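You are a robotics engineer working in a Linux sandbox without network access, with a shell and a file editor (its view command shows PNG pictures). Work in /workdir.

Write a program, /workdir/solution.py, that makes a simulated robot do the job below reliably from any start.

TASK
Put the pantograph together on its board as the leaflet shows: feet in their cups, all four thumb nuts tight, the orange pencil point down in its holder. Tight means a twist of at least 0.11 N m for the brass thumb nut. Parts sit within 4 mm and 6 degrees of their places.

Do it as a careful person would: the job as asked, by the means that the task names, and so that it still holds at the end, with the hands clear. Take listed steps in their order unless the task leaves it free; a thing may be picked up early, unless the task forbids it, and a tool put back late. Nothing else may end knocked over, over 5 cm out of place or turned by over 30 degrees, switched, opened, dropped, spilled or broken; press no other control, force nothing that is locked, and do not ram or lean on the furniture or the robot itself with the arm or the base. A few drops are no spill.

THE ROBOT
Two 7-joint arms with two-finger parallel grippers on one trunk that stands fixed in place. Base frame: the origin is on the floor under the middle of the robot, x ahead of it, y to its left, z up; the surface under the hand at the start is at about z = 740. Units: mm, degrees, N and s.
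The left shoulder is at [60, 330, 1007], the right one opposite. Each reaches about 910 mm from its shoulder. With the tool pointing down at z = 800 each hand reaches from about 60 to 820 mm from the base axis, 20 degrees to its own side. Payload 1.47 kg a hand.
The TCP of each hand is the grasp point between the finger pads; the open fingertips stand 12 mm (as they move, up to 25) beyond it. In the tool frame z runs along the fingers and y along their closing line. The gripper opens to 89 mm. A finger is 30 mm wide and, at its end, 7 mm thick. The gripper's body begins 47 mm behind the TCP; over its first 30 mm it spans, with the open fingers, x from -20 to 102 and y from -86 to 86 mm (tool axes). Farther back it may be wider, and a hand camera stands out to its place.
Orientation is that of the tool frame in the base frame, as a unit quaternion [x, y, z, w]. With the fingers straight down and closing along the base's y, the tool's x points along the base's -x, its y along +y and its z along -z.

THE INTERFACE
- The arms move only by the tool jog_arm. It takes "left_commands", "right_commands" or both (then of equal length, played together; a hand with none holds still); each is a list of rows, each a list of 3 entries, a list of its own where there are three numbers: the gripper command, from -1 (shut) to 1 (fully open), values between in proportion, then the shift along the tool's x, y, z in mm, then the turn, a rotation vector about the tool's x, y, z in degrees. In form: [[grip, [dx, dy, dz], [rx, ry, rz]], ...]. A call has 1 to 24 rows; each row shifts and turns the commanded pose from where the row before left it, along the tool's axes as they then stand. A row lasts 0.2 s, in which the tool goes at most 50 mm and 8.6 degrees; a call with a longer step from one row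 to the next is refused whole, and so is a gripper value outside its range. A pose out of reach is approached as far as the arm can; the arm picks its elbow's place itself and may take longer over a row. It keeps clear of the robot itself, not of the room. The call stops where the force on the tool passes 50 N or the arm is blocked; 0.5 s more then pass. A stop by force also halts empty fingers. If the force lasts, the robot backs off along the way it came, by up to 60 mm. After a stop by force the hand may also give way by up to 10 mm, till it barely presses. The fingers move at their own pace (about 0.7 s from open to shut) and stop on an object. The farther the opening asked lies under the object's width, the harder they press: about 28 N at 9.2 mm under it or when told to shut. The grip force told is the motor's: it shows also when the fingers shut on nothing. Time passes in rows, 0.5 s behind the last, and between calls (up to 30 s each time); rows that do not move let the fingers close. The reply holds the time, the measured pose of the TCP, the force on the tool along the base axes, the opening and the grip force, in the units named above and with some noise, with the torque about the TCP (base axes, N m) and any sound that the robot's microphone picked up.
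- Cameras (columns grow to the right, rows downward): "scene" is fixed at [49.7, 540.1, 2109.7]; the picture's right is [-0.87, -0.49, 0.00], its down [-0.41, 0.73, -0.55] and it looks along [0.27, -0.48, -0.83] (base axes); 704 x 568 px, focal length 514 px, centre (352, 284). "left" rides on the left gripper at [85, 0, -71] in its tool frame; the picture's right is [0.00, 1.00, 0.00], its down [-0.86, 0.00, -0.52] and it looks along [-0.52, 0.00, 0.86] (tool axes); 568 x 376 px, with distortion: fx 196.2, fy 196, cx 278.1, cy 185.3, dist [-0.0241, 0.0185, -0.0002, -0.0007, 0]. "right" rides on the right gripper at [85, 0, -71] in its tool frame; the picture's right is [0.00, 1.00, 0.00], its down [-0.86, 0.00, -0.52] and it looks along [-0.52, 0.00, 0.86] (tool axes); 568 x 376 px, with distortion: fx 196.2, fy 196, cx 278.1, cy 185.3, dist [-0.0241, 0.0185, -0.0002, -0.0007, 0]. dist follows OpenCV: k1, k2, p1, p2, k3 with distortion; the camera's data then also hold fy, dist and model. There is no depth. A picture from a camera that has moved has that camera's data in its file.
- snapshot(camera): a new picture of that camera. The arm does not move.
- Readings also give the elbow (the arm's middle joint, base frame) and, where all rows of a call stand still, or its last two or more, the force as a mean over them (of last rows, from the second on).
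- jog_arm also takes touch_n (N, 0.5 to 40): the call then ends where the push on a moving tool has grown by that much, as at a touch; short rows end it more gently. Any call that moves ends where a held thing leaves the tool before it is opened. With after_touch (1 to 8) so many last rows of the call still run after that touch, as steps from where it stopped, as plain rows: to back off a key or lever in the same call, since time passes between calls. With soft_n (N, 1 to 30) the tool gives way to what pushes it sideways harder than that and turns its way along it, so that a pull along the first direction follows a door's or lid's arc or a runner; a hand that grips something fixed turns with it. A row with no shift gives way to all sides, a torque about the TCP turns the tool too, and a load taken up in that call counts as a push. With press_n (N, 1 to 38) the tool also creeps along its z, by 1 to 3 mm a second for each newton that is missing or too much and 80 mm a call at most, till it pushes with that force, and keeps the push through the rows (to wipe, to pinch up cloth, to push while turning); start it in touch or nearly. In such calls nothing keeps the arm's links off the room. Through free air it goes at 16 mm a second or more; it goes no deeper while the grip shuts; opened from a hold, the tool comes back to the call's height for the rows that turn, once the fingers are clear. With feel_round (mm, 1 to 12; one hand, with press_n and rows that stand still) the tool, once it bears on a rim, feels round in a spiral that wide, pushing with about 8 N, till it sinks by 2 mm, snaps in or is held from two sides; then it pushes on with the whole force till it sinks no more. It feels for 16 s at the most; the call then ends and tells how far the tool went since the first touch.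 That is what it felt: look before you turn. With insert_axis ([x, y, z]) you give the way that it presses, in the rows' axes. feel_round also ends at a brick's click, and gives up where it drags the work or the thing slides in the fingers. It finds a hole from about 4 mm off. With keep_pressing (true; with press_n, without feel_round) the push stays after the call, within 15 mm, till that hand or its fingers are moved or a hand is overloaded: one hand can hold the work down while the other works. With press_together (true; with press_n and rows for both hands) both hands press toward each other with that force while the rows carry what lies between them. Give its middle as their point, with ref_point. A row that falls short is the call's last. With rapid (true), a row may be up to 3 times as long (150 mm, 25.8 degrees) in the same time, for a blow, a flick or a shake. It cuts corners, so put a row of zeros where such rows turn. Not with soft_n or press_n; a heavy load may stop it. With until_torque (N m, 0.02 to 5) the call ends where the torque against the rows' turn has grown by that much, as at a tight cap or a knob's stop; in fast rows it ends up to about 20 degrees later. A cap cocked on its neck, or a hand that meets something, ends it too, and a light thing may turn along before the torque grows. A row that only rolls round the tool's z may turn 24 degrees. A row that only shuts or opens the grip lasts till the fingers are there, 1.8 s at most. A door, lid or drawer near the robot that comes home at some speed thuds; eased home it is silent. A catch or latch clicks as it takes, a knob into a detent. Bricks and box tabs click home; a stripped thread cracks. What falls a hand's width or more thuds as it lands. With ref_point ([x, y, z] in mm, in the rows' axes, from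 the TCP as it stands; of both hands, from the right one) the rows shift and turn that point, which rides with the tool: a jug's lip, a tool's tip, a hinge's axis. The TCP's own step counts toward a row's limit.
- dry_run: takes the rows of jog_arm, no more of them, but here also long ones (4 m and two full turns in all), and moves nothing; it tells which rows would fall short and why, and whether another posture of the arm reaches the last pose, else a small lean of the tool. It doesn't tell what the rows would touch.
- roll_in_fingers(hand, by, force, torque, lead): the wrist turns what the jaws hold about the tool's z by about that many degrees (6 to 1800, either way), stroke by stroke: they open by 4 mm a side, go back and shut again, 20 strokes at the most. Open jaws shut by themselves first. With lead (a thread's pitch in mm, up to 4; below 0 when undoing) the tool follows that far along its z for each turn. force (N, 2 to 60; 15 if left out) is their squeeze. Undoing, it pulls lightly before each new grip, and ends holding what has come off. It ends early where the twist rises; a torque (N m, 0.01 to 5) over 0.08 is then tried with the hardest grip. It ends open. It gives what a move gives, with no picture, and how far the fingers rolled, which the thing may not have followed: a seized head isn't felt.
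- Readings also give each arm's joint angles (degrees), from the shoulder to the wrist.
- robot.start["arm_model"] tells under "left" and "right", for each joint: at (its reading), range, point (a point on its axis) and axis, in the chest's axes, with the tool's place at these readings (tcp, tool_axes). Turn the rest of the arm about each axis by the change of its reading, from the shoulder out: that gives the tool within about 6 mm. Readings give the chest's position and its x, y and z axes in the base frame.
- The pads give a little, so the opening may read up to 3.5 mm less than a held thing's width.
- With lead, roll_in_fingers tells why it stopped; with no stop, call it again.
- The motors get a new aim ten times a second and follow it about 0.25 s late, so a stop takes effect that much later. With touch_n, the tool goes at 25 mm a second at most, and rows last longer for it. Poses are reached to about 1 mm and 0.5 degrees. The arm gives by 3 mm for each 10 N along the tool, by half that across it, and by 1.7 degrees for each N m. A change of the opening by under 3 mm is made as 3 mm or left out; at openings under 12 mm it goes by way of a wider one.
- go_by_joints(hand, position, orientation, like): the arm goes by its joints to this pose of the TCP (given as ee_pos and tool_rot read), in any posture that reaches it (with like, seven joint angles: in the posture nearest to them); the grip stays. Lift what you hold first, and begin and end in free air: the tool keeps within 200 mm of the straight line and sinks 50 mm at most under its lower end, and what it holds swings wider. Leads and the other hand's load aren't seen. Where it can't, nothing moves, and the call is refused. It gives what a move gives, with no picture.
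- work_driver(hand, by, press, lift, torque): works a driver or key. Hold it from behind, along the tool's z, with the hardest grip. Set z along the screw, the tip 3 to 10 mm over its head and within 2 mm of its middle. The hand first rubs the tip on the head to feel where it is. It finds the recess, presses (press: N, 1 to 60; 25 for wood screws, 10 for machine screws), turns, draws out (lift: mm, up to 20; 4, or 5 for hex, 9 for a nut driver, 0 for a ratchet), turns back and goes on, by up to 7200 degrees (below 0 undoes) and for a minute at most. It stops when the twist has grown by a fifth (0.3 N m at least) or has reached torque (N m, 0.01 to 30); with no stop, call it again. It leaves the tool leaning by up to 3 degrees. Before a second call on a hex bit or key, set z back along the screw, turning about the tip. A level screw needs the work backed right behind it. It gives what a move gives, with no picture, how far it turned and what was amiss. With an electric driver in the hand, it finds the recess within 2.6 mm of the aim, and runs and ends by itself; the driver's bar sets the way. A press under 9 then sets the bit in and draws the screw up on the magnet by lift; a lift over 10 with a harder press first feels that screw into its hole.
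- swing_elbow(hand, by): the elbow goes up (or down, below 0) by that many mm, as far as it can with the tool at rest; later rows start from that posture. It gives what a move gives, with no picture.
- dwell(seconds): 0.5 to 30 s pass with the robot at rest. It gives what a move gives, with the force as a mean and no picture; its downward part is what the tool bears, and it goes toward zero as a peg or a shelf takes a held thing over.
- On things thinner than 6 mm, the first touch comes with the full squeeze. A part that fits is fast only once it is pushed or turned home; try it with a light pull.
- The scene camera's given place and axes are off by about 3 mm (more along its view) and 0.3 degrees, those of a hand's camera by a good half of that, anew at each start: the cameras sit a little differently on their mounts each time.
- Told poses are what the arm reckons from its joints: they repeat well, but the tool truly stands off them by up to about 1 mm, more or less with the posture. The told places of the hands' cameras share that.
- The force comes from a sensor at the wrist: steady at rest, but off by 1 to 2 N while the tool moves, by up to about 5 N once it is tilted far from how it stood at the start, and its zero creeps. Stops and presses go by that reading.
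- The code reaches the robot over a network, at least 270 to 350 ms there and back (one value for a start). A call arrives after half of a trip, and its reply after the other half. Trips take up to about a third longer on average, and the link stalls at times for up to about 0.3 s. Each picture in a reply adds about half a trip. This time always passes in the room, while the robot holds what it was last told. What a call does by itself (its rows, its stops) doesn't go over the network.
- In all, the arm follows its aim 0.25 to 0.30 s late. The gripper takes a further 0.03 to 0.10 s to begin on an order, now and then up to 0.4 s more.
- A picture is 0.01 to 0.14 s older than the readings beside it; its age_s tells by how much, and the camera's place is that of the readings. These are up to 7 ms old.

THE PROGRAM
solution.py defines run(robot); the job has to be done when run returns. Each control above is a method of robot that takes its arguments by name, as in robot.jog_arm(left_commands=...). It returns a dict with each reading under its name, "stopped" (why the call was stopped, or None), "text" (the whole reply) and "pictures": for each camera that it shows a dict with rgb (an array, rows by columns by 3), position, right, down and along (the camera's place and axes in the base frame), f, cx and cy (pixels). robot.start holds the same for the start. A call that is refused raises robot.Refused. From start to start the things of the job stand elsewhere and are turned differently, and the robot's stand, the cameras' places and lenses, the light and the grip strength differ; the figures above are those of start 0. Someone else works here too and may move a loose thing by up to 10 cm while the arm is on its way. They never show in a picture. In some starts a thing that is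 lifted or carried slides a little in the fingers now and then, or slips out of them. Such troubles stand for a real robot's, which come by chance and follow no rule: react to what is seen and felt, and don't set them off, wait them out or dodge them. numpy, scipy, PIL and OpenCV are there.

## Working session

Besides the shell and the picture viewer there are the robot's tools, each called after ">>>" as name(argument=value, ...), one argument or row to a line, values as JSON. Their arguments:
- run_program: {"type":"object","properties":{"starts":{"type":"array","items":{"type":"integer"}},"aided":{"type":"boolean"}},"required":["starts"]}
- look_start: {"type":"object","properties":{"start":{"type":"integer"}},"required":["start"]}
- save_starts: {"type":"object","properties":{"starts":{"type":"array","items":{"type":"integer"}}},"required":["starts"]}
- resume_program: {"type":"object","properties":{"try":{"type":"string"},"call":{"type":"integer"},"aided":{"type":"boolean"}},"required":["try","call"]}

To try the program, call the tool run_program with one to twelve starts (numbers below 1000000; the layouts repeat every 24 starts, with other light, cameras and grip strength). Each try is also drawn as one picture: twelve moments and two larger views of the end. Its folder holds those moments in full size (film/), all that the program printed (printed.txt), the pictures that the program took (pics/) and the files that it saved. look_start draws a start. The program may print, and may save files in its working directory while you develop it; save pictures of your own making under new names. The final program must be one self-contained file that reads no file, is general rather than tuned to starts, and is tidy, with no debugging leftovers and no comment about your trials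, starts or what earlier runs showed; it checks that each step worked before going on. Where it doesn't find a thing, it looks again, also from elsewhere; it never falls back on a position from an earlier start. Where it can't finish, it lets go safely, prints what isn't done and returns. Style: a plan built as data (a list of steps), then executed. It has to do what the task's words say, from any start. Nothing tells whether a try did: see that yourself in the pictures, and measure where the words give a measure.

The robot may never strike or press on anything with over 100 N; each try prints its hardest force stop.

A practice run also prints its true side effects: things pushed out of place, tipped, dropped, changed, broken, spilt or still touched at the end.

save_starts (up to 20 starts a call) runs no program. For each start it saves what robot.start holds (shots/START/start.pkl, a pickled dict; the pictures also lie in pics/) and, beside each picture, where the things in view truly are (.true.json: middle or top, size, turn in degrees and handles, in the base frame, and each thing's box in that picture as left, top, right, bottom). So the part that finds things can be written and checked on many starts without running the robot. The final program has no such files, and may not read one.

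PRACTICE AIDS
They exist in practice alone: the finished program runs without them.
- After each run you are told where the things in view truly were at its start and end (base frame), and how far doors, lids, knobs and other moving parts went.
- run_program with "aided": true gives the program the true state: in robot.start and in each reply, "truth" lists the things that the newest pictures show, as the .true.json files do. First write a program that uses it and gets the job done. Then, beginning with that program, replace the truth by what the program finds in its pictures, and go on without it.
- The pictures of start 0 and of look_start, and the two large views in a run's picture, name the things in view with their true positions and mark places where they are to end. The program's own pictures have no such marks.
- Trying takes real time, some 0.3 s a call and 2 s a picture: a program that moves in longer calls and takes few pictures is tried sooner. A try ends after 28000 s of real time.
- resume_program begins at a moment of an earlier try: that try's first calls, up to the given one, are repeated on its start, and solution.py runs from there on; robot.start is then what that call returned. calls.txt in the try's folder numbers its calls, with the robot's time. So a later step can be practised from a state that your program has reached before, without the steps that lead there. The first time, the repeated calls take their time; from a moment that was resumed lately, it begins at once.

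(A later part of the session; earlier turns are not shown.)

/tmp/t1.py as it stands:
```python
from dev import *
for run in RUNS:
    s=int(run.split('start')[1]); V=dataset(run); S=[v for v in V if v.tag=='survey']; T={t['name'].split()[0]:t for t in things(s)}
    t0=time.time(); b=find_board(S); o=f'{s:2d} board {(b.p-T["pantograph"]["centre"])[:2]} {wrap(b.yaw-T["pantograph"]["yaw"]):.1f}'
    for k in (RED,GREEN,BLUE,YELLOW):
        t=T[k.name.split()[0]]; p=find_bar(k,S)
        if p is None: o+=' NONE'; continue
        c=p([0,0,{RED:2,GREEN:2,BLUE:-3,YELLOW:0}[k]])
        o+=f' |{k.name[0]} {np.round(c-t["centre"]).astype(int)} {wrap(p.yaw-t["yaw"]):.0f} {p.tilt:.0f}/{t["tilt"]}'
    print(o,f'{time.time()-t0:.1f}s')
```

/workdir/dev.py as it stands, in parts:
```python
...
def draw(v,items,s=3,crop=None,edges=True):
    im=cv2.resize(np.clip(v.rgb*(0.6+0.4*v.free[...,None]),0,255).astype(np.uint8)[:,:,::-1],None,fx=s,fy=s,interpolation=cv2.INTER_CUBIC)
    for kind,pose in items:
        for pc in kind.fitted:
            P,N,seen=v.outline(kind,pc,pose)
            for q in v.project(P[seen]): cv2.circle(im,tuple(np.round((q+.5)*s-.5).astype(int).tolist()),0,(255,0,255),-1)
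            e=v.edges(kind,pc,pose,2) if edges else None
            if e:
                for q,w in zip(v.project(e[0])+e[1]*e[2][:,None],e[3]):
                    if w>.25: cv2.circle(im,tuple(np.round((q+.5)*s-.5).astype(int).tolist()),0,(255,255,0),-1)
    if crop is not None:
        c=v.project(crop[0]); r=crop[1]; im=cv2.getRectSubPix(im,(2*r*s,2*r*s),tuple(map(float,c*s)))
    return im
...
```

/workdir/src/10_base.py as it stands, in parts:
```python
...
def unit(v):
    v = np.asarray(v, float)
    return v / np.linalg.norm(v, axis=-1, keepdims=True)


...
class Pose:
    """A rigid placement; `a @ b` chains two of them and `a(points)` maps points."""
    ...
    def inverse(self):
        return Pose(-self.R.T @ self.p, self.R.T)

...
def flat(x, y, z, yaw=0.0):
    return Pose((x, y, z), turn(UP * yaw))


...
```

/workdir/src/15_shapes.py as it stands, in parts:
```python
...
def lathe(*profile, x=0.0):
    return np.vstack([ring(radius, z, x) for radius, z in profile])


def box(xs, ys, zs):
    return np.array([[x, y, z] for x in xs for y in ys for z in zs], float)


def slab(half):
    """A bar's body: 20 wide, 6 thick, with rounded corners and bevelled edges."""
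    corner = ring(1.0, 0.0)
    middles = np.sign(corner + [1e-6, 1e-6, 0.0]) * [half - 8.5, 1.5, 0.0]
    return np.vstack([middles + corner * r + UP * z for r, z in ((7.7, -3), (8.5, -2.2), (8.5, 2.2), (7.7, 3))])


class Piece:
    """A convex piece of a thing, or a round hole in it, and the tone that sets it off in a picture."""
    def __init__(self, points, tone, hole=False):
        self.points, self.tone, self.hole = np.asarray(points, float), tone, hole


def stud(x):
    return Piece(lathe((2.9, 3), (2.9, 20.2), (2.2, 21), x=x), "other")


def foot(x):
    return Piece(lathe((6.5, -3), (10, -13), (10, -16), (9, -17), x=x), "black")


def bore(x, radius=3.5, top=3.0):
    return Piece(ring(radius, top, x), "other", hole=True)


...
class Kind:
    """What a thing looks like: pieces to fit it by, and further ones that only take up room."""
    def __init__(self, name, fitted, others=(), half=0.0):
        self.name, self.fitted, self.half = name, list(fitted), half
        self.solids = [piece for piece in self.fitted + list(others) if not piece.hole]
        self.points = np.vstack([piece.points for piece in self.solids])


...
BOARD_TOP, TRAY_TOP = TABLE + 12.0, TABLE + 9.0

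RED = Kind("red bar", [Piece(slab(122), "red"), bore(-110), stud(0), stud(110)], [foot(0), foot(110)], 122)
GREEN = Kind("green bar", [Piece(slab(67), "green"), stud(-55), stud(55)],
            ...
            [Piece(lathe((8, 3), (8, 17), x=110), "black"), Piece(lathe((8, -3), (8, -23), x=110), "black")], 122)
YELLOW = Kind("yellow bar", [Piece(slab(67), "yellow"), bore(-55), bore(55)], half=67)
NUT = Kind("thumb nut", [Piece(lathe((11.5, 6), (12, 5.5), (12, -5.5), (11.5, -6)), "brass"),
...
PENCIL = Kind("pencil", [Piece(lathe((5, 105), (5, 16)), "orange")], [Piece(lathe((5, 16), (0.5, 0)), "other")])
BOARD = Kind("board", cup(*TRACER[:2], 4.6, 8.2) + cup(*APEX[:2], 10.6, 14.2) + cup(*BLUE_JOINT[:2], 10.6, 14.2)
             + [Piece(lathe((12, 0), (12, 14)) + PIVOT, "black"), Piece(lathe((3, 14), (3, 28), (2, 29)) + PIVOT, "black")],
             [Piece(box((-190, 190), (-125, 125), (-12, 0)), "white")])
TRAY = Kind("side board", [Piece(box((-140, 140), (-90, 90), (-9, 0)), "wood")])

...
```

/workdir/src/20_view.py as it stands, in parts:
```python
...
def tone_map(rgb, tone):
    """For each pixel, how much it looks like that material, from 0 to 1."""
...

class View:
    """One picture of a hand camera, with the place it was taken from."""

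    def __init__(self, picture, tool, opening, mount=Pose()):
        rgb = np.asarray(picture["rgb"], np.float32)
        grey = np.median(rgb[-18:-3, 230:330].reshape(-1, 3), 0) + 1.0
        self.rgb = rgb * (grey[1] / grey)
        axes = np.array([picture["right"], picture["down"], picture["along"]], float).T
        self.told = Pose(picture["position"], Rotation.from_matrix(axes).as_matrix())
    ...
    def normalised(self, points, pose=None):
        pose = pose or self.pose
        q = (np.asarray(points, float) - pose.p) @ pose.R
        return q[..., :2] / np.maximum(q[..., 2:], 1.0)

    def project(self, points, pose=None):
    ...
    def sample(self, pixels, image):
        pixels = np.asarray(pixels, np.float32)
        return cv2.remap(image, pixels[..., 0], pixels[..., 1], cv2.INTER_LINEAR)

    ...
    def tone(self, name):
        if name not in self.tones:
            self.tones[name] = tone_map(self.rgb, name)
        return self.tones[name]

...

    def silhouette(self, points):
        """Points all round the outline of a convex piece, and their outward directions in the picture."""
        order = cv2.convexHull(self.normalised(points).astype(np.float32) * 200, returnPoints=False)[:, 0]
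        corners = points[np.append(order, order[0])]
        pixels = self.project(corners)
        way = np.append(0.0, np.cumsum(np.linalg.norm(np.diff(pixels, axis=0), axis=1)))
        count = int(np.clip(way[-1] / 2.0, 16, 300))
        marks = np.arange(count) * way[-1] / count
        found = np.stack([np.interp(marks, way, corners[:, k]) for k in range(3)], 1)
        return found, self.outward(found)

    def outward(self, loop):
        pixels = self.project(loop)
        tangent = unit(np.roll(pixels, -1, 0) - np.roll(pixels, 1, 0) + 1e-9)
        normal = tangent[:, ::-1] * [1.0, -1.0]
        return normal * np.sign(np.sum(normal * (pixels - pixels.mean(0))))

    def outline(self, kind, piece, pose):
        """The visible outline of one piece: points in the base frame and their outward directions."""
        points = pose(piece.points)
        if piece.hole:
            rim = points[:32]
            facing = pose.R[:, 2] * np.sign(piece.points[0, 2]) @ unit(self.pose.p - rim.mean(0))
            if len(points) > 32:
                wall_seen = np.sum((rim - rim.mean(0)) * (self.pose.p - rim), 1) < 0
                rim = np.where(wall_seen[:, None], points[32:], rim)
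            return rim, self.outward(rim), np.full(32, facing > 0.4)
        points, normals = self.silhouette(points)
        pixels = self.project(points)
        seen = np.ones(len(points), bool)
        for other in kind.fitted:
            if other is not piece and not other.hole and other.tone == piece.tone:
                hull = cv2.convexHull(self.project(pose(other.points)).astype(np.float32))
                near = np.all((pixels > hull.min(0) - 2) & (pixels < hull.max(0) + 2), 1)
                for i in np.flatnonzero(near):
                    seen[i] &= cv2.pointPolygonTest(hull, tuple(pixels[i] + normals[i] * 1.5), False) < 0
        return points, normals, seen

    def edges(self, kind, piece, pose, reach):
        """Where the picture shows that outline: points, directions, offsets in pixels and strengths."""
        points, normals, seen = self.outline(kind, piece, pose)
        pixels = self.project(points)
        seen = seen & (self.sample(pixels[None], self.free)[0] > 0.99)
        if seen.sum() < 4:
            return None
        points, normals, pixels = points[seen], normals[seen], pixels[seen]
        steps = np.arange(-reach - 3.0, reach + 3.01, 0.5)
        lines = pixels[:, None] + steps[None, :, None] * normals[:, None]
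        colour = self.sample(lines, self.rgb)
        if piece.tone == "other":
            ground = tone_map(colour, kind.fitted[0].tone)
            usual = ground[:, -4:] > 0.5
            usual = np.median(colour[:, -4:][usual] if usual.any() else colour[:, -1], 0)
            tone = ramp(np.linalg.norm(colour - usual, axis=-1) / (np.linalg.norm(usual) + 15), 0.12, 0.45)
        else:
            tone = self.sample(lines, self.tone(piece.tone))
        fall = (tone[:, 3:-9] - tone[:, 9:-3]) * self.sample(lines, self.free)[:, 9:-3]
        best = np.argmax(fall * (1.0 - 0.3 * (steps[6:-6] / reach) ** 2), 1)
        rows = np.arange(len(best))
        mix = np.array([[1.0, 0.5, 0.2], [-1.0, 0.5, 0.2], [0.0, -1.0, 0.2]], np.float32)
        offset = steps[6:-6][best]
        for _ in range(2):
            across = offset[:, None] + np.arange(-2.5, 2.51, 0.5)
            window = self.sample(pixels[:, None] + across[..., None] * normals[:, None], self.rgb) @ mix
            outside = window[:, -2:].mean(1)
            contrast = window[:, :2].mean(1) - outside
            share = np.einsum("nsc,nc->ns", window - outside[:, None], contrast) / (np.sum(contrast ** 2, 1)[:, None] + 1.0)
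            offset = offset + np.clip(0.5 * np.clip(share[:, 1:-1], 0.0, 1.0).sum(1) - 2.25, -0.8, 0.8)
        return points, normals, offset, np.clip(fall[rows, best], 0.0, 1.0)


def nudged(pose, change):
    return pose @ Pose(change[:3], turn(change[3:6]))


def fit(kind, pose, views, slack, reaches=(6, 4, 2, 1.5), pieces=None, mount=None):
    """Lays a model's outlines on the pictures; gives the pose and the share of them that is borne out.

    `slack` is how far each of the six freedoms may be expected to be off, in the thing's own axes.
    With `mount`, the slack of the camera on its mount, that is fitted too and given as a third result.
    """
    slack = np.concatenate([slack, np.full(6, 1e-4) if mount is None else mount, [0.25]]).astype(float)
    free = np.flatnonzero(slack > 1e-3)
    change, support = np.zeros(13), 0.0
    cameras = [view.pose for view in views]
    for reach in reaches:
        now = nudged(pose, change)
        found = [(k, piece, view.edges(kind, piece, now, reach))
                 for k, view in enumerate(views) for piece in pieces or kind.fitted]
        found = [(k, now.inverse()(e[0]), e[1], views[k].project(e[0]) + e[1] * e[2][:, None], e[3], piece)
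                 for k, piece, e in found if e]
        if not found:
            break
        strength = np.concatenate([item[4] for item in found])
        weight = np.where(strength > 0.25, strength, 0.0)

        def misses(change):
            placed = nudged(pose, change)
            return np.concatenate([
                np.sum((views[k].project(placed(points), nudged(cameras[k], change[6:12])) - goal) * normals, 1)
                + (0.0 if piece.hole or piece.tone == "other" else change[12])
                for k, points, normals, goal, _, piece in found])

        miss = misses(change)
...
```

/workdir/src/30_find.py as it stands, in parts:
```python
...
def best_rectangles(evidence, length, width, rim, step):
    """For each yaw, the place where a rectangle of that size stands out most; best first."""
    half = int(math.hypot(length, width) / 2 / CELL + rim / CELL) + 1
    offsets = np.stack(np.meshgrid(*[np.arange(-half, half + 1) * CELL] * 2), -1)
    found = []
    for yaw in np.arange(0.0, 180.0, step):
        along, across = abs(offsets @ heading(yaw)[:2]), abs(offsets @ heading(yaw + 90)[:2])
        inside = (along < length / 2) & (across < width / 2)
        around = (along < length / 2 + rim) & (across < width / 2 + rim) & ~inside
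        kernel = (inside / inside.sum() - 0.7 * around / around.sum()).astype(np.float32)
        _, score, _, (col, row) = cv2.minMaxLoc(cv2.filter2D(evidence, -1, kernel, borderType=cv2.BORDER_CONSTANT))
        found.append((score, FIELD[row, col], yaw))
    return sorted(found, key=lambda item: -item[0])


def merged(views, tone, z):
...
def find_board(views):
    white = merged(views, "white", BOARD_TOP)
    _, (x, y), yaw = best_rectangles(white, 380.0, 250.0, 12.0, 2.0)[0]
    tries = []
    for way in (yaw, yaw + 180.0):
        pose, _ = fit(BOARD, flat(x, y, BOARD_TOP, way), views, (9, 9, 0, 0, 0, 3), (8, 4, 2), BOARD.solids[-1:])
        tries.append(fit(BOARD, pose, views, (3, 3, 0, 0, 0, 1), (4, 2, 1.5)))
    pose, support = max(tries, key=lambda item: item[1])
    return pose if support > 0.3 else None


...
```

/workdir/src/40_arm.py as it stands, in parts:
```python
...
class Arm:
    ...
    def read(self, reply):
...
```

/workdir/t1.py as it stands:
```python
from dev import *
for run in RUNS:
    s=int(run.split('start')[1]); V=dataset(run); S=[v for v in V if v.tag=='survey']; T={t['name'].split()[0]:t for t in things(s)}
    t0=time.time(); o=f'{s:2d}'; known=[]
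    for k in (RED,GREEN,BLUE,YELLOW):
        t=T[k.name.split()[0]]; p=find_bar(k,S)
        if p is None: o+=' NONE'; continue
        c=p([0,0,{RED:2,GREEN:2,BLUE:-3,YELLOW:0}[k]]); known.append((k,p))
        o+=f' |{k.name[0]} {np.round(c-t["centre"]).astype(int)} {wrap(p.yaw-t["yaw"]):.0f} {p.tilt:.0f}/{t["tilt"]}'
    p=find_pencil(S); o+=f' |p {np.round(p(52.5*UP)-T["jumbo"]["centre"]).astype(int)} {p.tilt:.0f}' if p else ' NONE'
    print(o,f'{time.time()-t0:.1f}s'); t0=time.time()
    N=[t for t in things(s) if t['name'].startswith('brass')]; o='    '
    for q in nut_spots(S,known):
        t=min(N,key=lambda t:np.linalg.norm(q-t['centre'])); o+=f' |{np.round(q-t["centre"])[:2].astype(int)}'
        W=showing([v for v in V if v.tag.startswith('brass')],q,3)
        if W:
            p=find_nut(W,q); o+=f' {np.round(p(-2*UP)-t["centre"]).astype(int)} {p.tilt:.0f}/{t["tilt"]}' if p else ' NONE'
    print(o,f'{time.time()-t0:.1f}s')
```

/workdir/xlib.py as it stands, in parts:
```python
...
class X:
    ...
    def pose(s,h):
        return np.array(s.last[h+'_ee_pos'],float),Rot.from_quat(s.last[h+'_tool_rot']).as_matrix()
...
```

View /workdir/v/a.png

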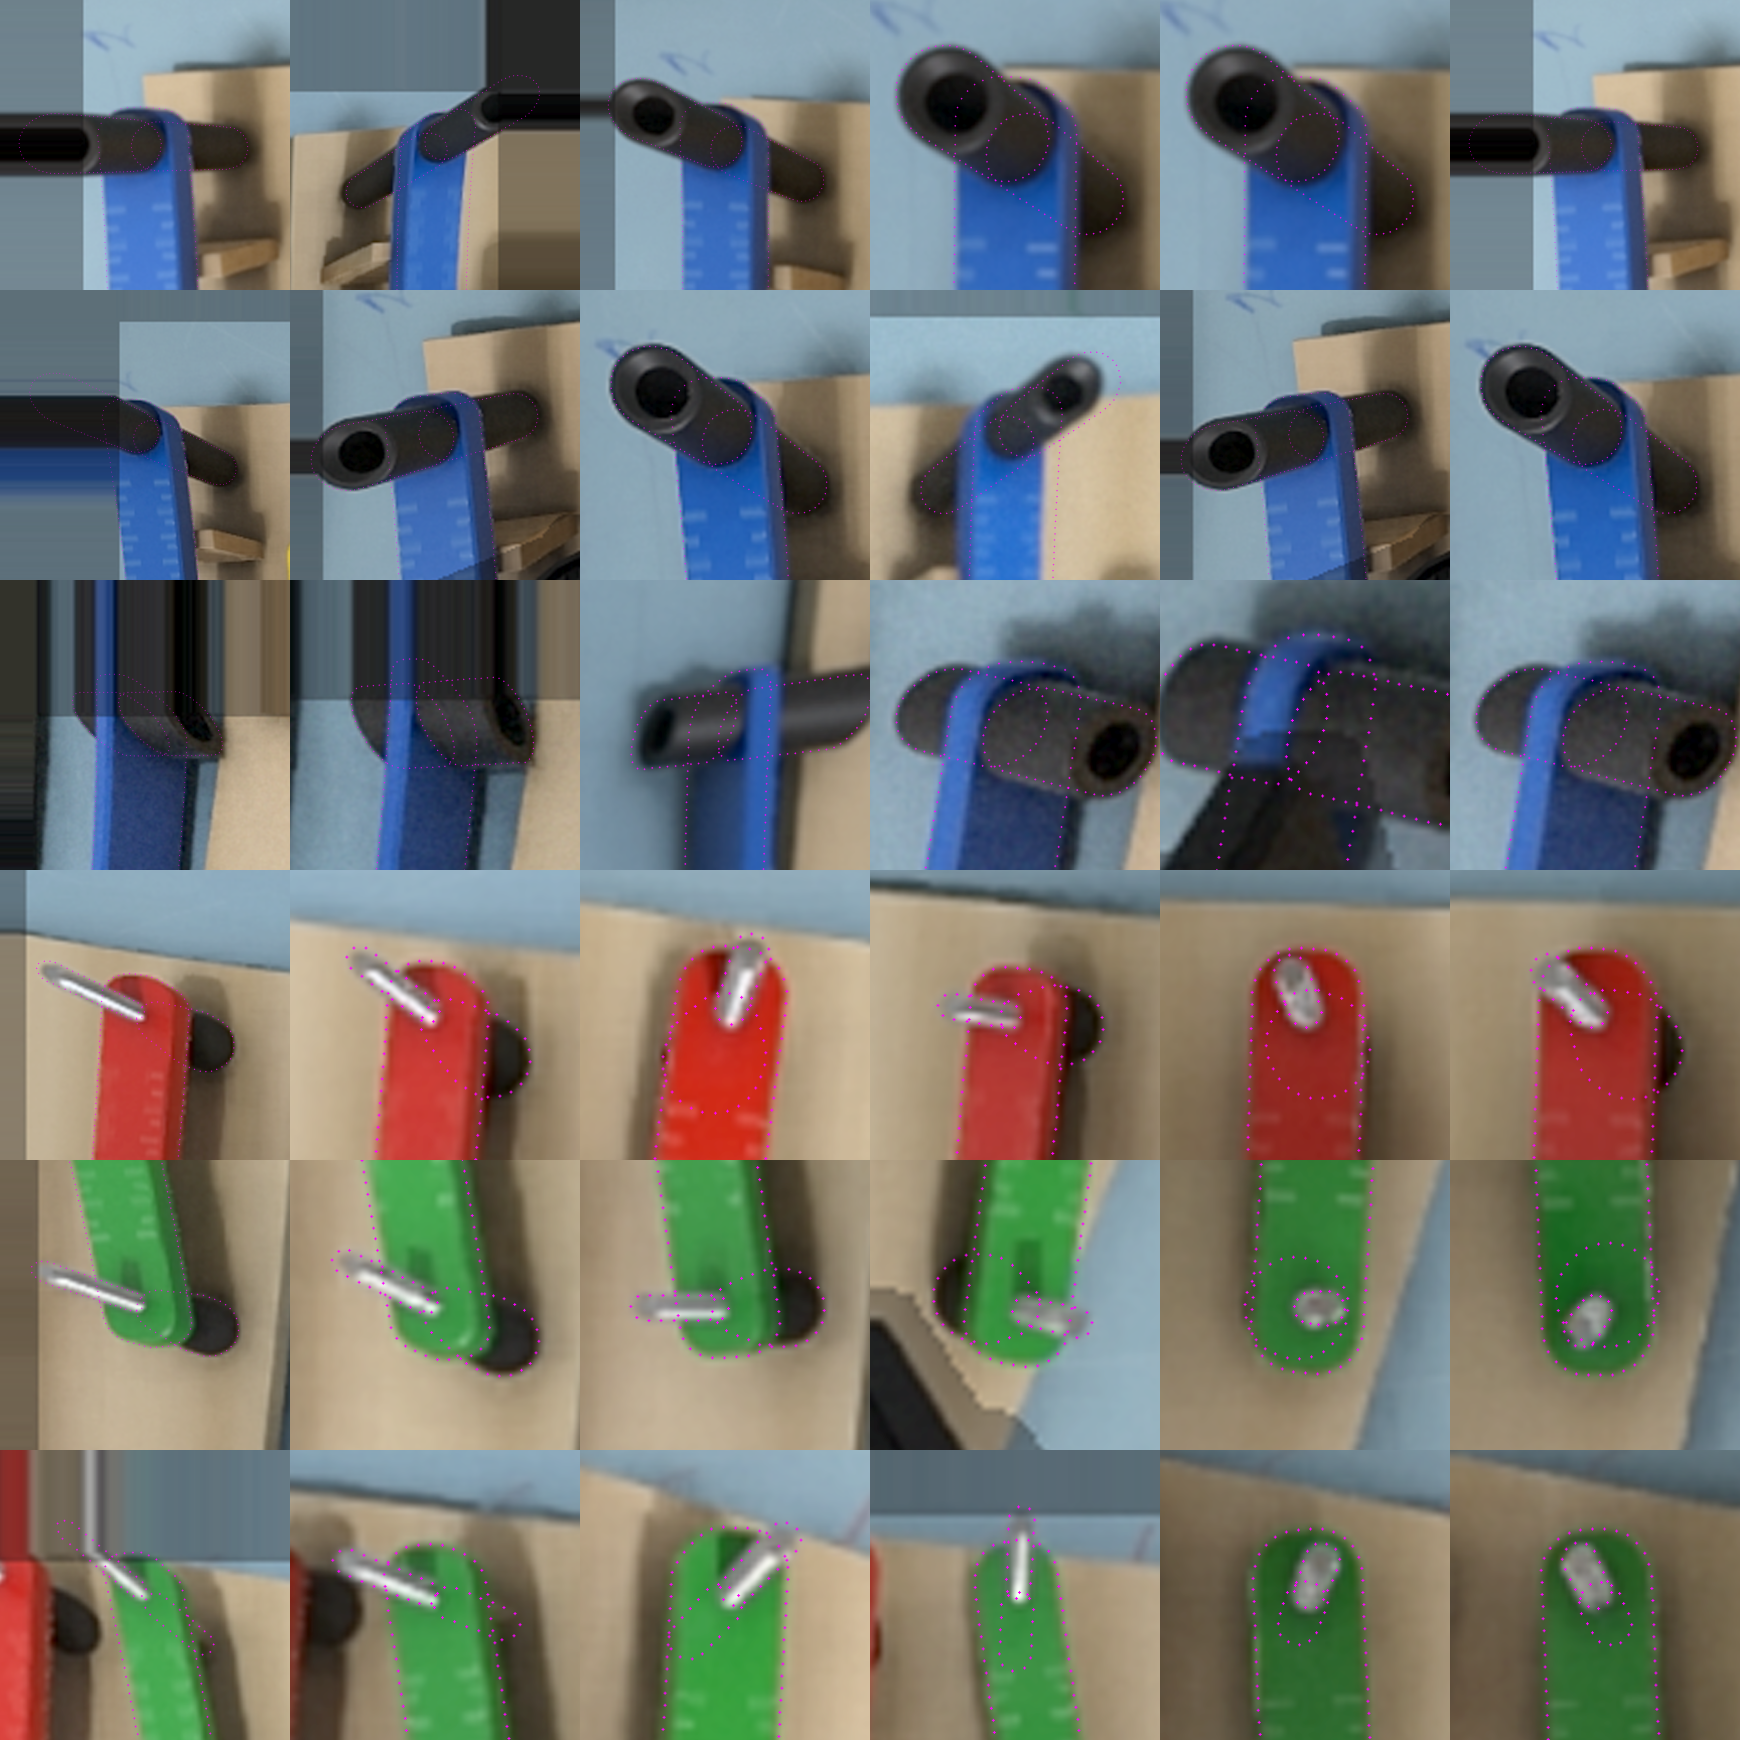

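```bash
cd /workdir; python3 - <<'E'
s=open('src/20_view.py').read()
a=s.index('    def silhouette'); b=s.index('        steps = np.arange(-reach')
s=s[:a]+'''    def silhouette(self, points):
        """Points all round the outline of a convex piece."""
        order = cv2.convexHull(self.normalised(points).astype(np.float32) * 200, returnPoints=False)[:, 0]
        corners = points[np.append(order, order[0])]
        way = np.append(0.0, np.cumsum(np.linalg.norm(np.diff(self.project(corners), axis=0), axis=1)))
        count = int(np.clip(way[-1] / 2.0, 16, 300))
        marks = np.arange(count) * way[-1] / count
        return np.stack([np.interp(marks, way, corners[:, k]) for k in range(3)], 1)

    def outlines(self, kind, pose):
        """For each piece, the visible points of its outline, their pixels and their outward directions."""
        eye = pose.inverse()(self.pose.p)
        hulls = [(other, cv2.convexHull(self.project(pose(other.points)).astype(np.float32))[:, 0]) for other in kind.solids]
        for piece in kind.fitted:
            if piece.hole:
                points = piece.points[:32]
                middle = points.mean(0)
                if np.sign(middle[2]) * unit(eye - middle)[2] < 0.4:
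                    continue
                wall_seen = np.sum((points - middle) * (eye - points), 1) < 0
                points = pose(np.where(wall_seen[:, None], piece.points[-32:], points))
            else:
                points = self.silhouette(pose(piece.points))
            pixels = self.project(points)
            normals = unit(np.roll(pixels, -1, 0) - np.roll(pixels, 1, 0) + 1e-9)[:, ::-1] * [1.0, -1.0]
            normals *= np.sign(np.sum(normals * (pixels - pixels.mean(0))))
            seen = self.sample(pixels[None], self.free)[0] > 0.99
            for other, hull in hulls if seen.sum() >= 4 else ():
                in_front = (eye[2] > piece.high <= other.low + 0.01) or (eye[2] < piece.low >= other.high - 0.01)
                if other is not piece and (in_front or other.tone == piece.tone and not piece.hole):
                    seen &= ~within(hull, pixels + 1.5 * normals)
            if seen.sum() >= 4:
                yield piece, points[seen], pixels[seen], normals[seen]

    def edges(self, piece, ground, pixels, normals, reach):
        """Where along the normals the picture shows a piece's edge, in pixels, and how clearly."""
'''+s[b:]
s=s.replace('''            ground = tone_map(colour, kind.fitted[0].tone)
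            usual = ground[:, -4:] > 0.5
''','''            usual = self.sample(lines[:, -4:], self.tone(ground)) > 0.5
''')
s=s.replace("return points, normals, offset, np.clip(fall[rows, best], 0.0, 1.0)","return pixels + normals * offset[:, None], np.clip(fall[rows, best], 0.0, 1.0)")
s=s.replace('''        found = [(k, piece, view.edges(kind, piece, now, reach))
                 for k, view in enumerate(views) for piece in pieces or kind.fitted]
        found = [(k, now.inverse()(e[0]), e[1], views[k].project(e[0]) + e[1] * e[2][:, None], e[3], piece)
                 for k, piece, e in found if e]
        if not found:
            break
        strength = np.concatenate([item[4] for item in found])
''','''        found = []
        for view, camera in zip(views, cameras):
            parts = [(now.inverse()(points), normals, *view.edges(piece, kind.tone, pixels, normals, reach),
                      np.full(len(points), float(not piece.hole and piece.tone != "other")))
                     for piece, points, pixels, normals in view.outlines(kind, now)]
            if parts:
                found.append((view, camera, *map(np.concatenate, zip(*parts))))
        if not found:
            break
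        strength = np.concatenate([item[5] for item in found])
''')
s=s.replace('''            placed = nudged(pose, change)
            return np.concatenate([
                np.sum((views[k].project(placed(points), nudged(cameras[k], change[6:12])) - goal) * normals, 1)
                + (0.0 if piece.hole or piece.tone == "other" else change[12])
                for k, points, normals, goal, _, piece in found])
''','''            placed, seat = nudged(pose, change), nudged(Pose(), change[6:12])
            return np.concatenate([np.sum((view.project(placed(points), camera @ seat) - goal) * normals, 1) + swells * change[12]
                                   for view, camera, points, normals, goal, _, swells in found])
''')
s=s.replace("reaches=(6, 4, 2, 1.5), pieces=None, mount=None","reaches=(6, 4, 2, 1.5), mount=None")
s=s.replace('''class View:''','''def within(hull, pixels):
    sides = np.roll(hull, -1, 0) - hull
    cross = sides[:, 0] * (pixels[:, 1:] - hull[:, 1]) - sides[:, 1] * (pixels[:, :1] - hull[:, 0])
    return np.all(cross >= 0, 1) | np.all(cross <= 0, 1)


class View:''')
open('src/20_view.py','w').write(s)

s=open('src/15_shapes.py').read()
s=s.replace('''        self.points, self.tone, self.hole = np.asarray(points, float), tone, hole
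''','''        self.points, self.tone, self.hole = np.asarray(points, float), tone, hole
        self.low, self.high = self.points[:, 2].min(), self.points[:, 2].max()
''')
s=s.replace('''        self.name, self.fitted, self.half = name, list(fitted), half
''','''        self.name, self.fitted, self.half, self.tone = name, list(fitted), half, fitted[0].tone
''')
a=s.index('RED = Kind'); b=s.index('YELLOW = Kind')
s=s[:a]+'''RED = Kind("red bar", [Piece(slab(122), "red"), bore(-110), stud(0), stud(110), foot(0), foot(110)], half=122)
GREEN = Kind("green bar", [Piece(slab(67), "green"), stud(-55), stud(55), foot(55)],
             [Piece(lathe((4, -3), (4, -17), x=-55), "other")], 67)
BLUE = Kind("blue bar", [Piece(slab(122), "blue"), bore(-110), bore(0), Piece(lathe((8, 3), (8, 17), x=110), "black"),
                         Piece(lathe((8, -3), (8, -23), x=110), "black")], half=122)
'''+s[b:]
s=s.replace('''             [Piece(box((-190, 190), (-125, 125), (-12, 0)), "white")])
''','''             [SHEET.fitted[0]])
''').replace('BOARD = Kind("board"','SHEET = Kind("board\'s plate", [Piece(box((-190, 190), (-125, 125), (-12, 0)), "white")])\nBOARD = Kind("board"')
open('src/15_shapes.py','w').write(s)
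s=open('src/30_find.py').read()
s=s.replace("fit(BOARD, flat(x, y, BOARD_TOP, way), views, (9, 9, 0, 0, 0, 3), (8, 4, 2), BOARD.solids[-1:])","fit(SHEET, flat(x, y, BOARD_TOP, way), views, (9, 9, 0, 0, 0, 3), (8, 4, 2))").replace("kind.fitted[0].tone","kind.tone")
open('src/30_find.py','w').write(s)
s=open('dev.py').read()
a=s.index('        for pc in kind.fitted:'); b=s.index('    if crop is not None')
s=s[:a]+'''        for pc,P,px,N in v.outlines(kind,pose):
            for q in px: cv2.circle(im,tuple(np.round((q+.5)*s-.5).astype(int).tolist()),1 if s>3 else 0,(255,0,255),-1)
            if edges:
                for q,w in zip(*v.edges(pc,kind.tone,px,N,2)):
                    if w>.25: cv2.circle(im,tuple(np.round((q+.5)*s-.5).astype(int).tolist()),1 if s>3 else 0,(255,255,0),-1)
'''+s[b:]
open('dev.py','w').write(s)
E
sed -i 's/s=int(run.split(.start.)\[1\]); V=dataset(run); S=/s,V,B=calibrated(run); S=/' t1.py; timeout 570 python3 t1.py
```

```text
 1 |r [-1  2  0] -0 0/0 |g [0 2 1] -0 0/0 |b [0 1 1] 0 0/0 |y [0 1 2] -180 1/0 |p [-1  2  0] 1 7.8s
     |[0 2] |[2 3] |[1 2] |[2 0] 0.1s
 3 |r [ 0 -1  0] -0 0/0 |g [ 0 -1  0] -0 2/0 |b [-1  2  0] 0 4/3 |y [-1  1  0] -0 1/0 |p [ 0 -1 -2] 1 7.4s
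     |[-1  1] |[1 0] |[0 0] |[3 1] |[409 483] 0.1s
 5 |r [0 1 0] -0 1/0 |g [-1  1  0] 0 5/5 |b [1 0 1] 0 7/0 |y [0 1 0] 0 2/0 |p [-1  1  0] 1 7.6s
     |[ 2 -2] |[2 1] |[-1  0] |[-3  0] 0.1s
 6 |r [0 0 0] 0 1/0 |g [1 0 0] 0 1/0 |b [-1  2  0] 0 94/104 |y [-1  0  2] 180 2/0 |p [ 0  0 -1] 1 7.6s
     |[1 0] |[ 1 -2] |[ 0 -2] |[1 1] |[-3 16] 0.1s
11 |r [0 0 0] 0 0/0 |g [-1  0  0] -0 1/0 |b [0 1 0] 0 8/7 |y [0 1 1] 180 0/0 |p [-1  0  0] 1 7.9s
     |[1 0] [ 1  0 -1] 5/0 |[3 2] [ 0  1 -1] 2/0 |[0 1] [ 0  0 -1] 3/0 |[1 3] [1 1 0] 3/0 |[189 527] |[  4 -15] NONE 2.5s
18 |r [0 0 1] 1 1/0 |g [-1  0  1] 0 1/0 |b [ 1  0 -1] 0 2/0 |y [0 0 0] 0 0/0 |p [-1  0 -1] 1 7.9s
     |[1 1] [0 0 0] 4/0 |[0 0] [ 1 -1 -1] 7/0 |[1 0] [ 0  0 -1] 51/52 |[-3  2] [ 0  0 -1] 178/180 |[223 499] 2.0s
19 |r [ 0  2 -1] 0 0/0 |g [ 0  2 -1] -0 5/5 |b [ 0 -1  1] -0 3/0 |y [ 0 -1  0] -0 0/0 |p [-1  2 -1] 1 8.6s
     |[ 0 -1] [ 0 -2  0] 4/0 |[-2  0] [ 1 -1 -1] 7/0 |[0 0] [ 0 -1  0] 90/90 |[ 0 -1] [ 0 -1 -1] 6/0 |[154 555] 2.1s
22 |r [ 0  1 -1] 0 0/0 |g [0 1 0] 0 1/0 |b [ 0 -1 -1] 0 2/0 |y [-1 -1  2] 0 1/0 |p [ 1  0 -2] 1 8.2s
     |[-1 -1] |[0 0] |[ 2 -1] |[-2 -2] |[133 457] 0.1s
27 |r [0 0 0] -0 1/0 |g [0 0 1] -0 2/0 |b [ 1 -1  7] 0 175/3 |y [ 0 -1  2] -0 0/0 |p [ 0  0 -1] 1 8.3s
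     |[2 1] [ 0  0 -1] 0/0 |[1 0] [ 1 -1  0] 1/0 |[ 0 -2] [ 0 -1  1] 91/90 |[0 0] [0 0 1] 90/90 |[406 483] 2.3s
29 |r [2 0 0] -0 1/0 |g [1 0 0] 0 5/5 |b [-3 -1  2] 0 5/0 |y [-3  0  1] -0 1/0 |p [1 0 0] 1 7.9s
     |[-1 -2] [-2  0 -2] 5/0 |[-1 -2] [-2 -1 -1] 8/0 |[-1  0] [-3  1 -1] 97/90 |[-6  0] [-3 -1 -3] 55/57 2.1s
30 |r [ 0 -1  0] 0 1/0 |g [ 1 -1  0] 0 0/0 |b [-1  2  0] 0 94/104 |y [0 1 0] 180 2/0 |p [0 0 0] 1 8.1s
     |[1 1] [ 1  0 -1] 5/0 |[0 1] [0 1 0] 4/0 |[1 1] [ 0  1 -1] 1/0 |[1 0] [ 0  0 -1] 4/0 |[  3 -17] [  6 -23  11] 10/0 2.5s
 4 |r [-1  0  0] -0 0/0 |g [-1  1  1] 0 1/0 |b [-1  0  2] -0 2/0 |y [-1  0  2] -0 2/0 |p [-2  0 -1] 1 8.8s
     |[1 2] [-1  0  0] 3/0 |[-3  0] [ 0 -1  0] 13/19 |[-1 -1] [-1 -2  0] 10/0 |[ 0 -1] [-1 -1  0] 4/0 |[147 426] |[132 222] 2.1s
 7 |r [ 1  2 -1] 0 1/0 |g [1 1 0] 0 2/0 |b [0 1 0] 0 6/5 |y [-1  1  1] 0 5/0 |p [ 0  1 -1] 1 7.9s
     |[-1  2] [-1  1  0] 1/0 |[1 1] [ 0  1 -1] 2/0 |[-2  2] [ 1  0 -1] 9/0 |[0 0] [ 0  1 -1] 3/0 |[341 401] 2.1s
 8 |r [0 1 1] 0 1/0 |g [-1  1  2] 0 1/0 |b [-1 -1 -1] 0 1/0 |y [-1 -1  1] 0 0/0 |p [0 1 0] 1 8.3s
     |[0 0] [ 0 -2 -1] 12/18 |[-1  0] [-1 -2 -1] 3/0 |[3 0] [ 0 -1  0] 4/0 |[ 0 -2] [ 0 -1  0] 4/0 |[137 522] 2.0s
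```

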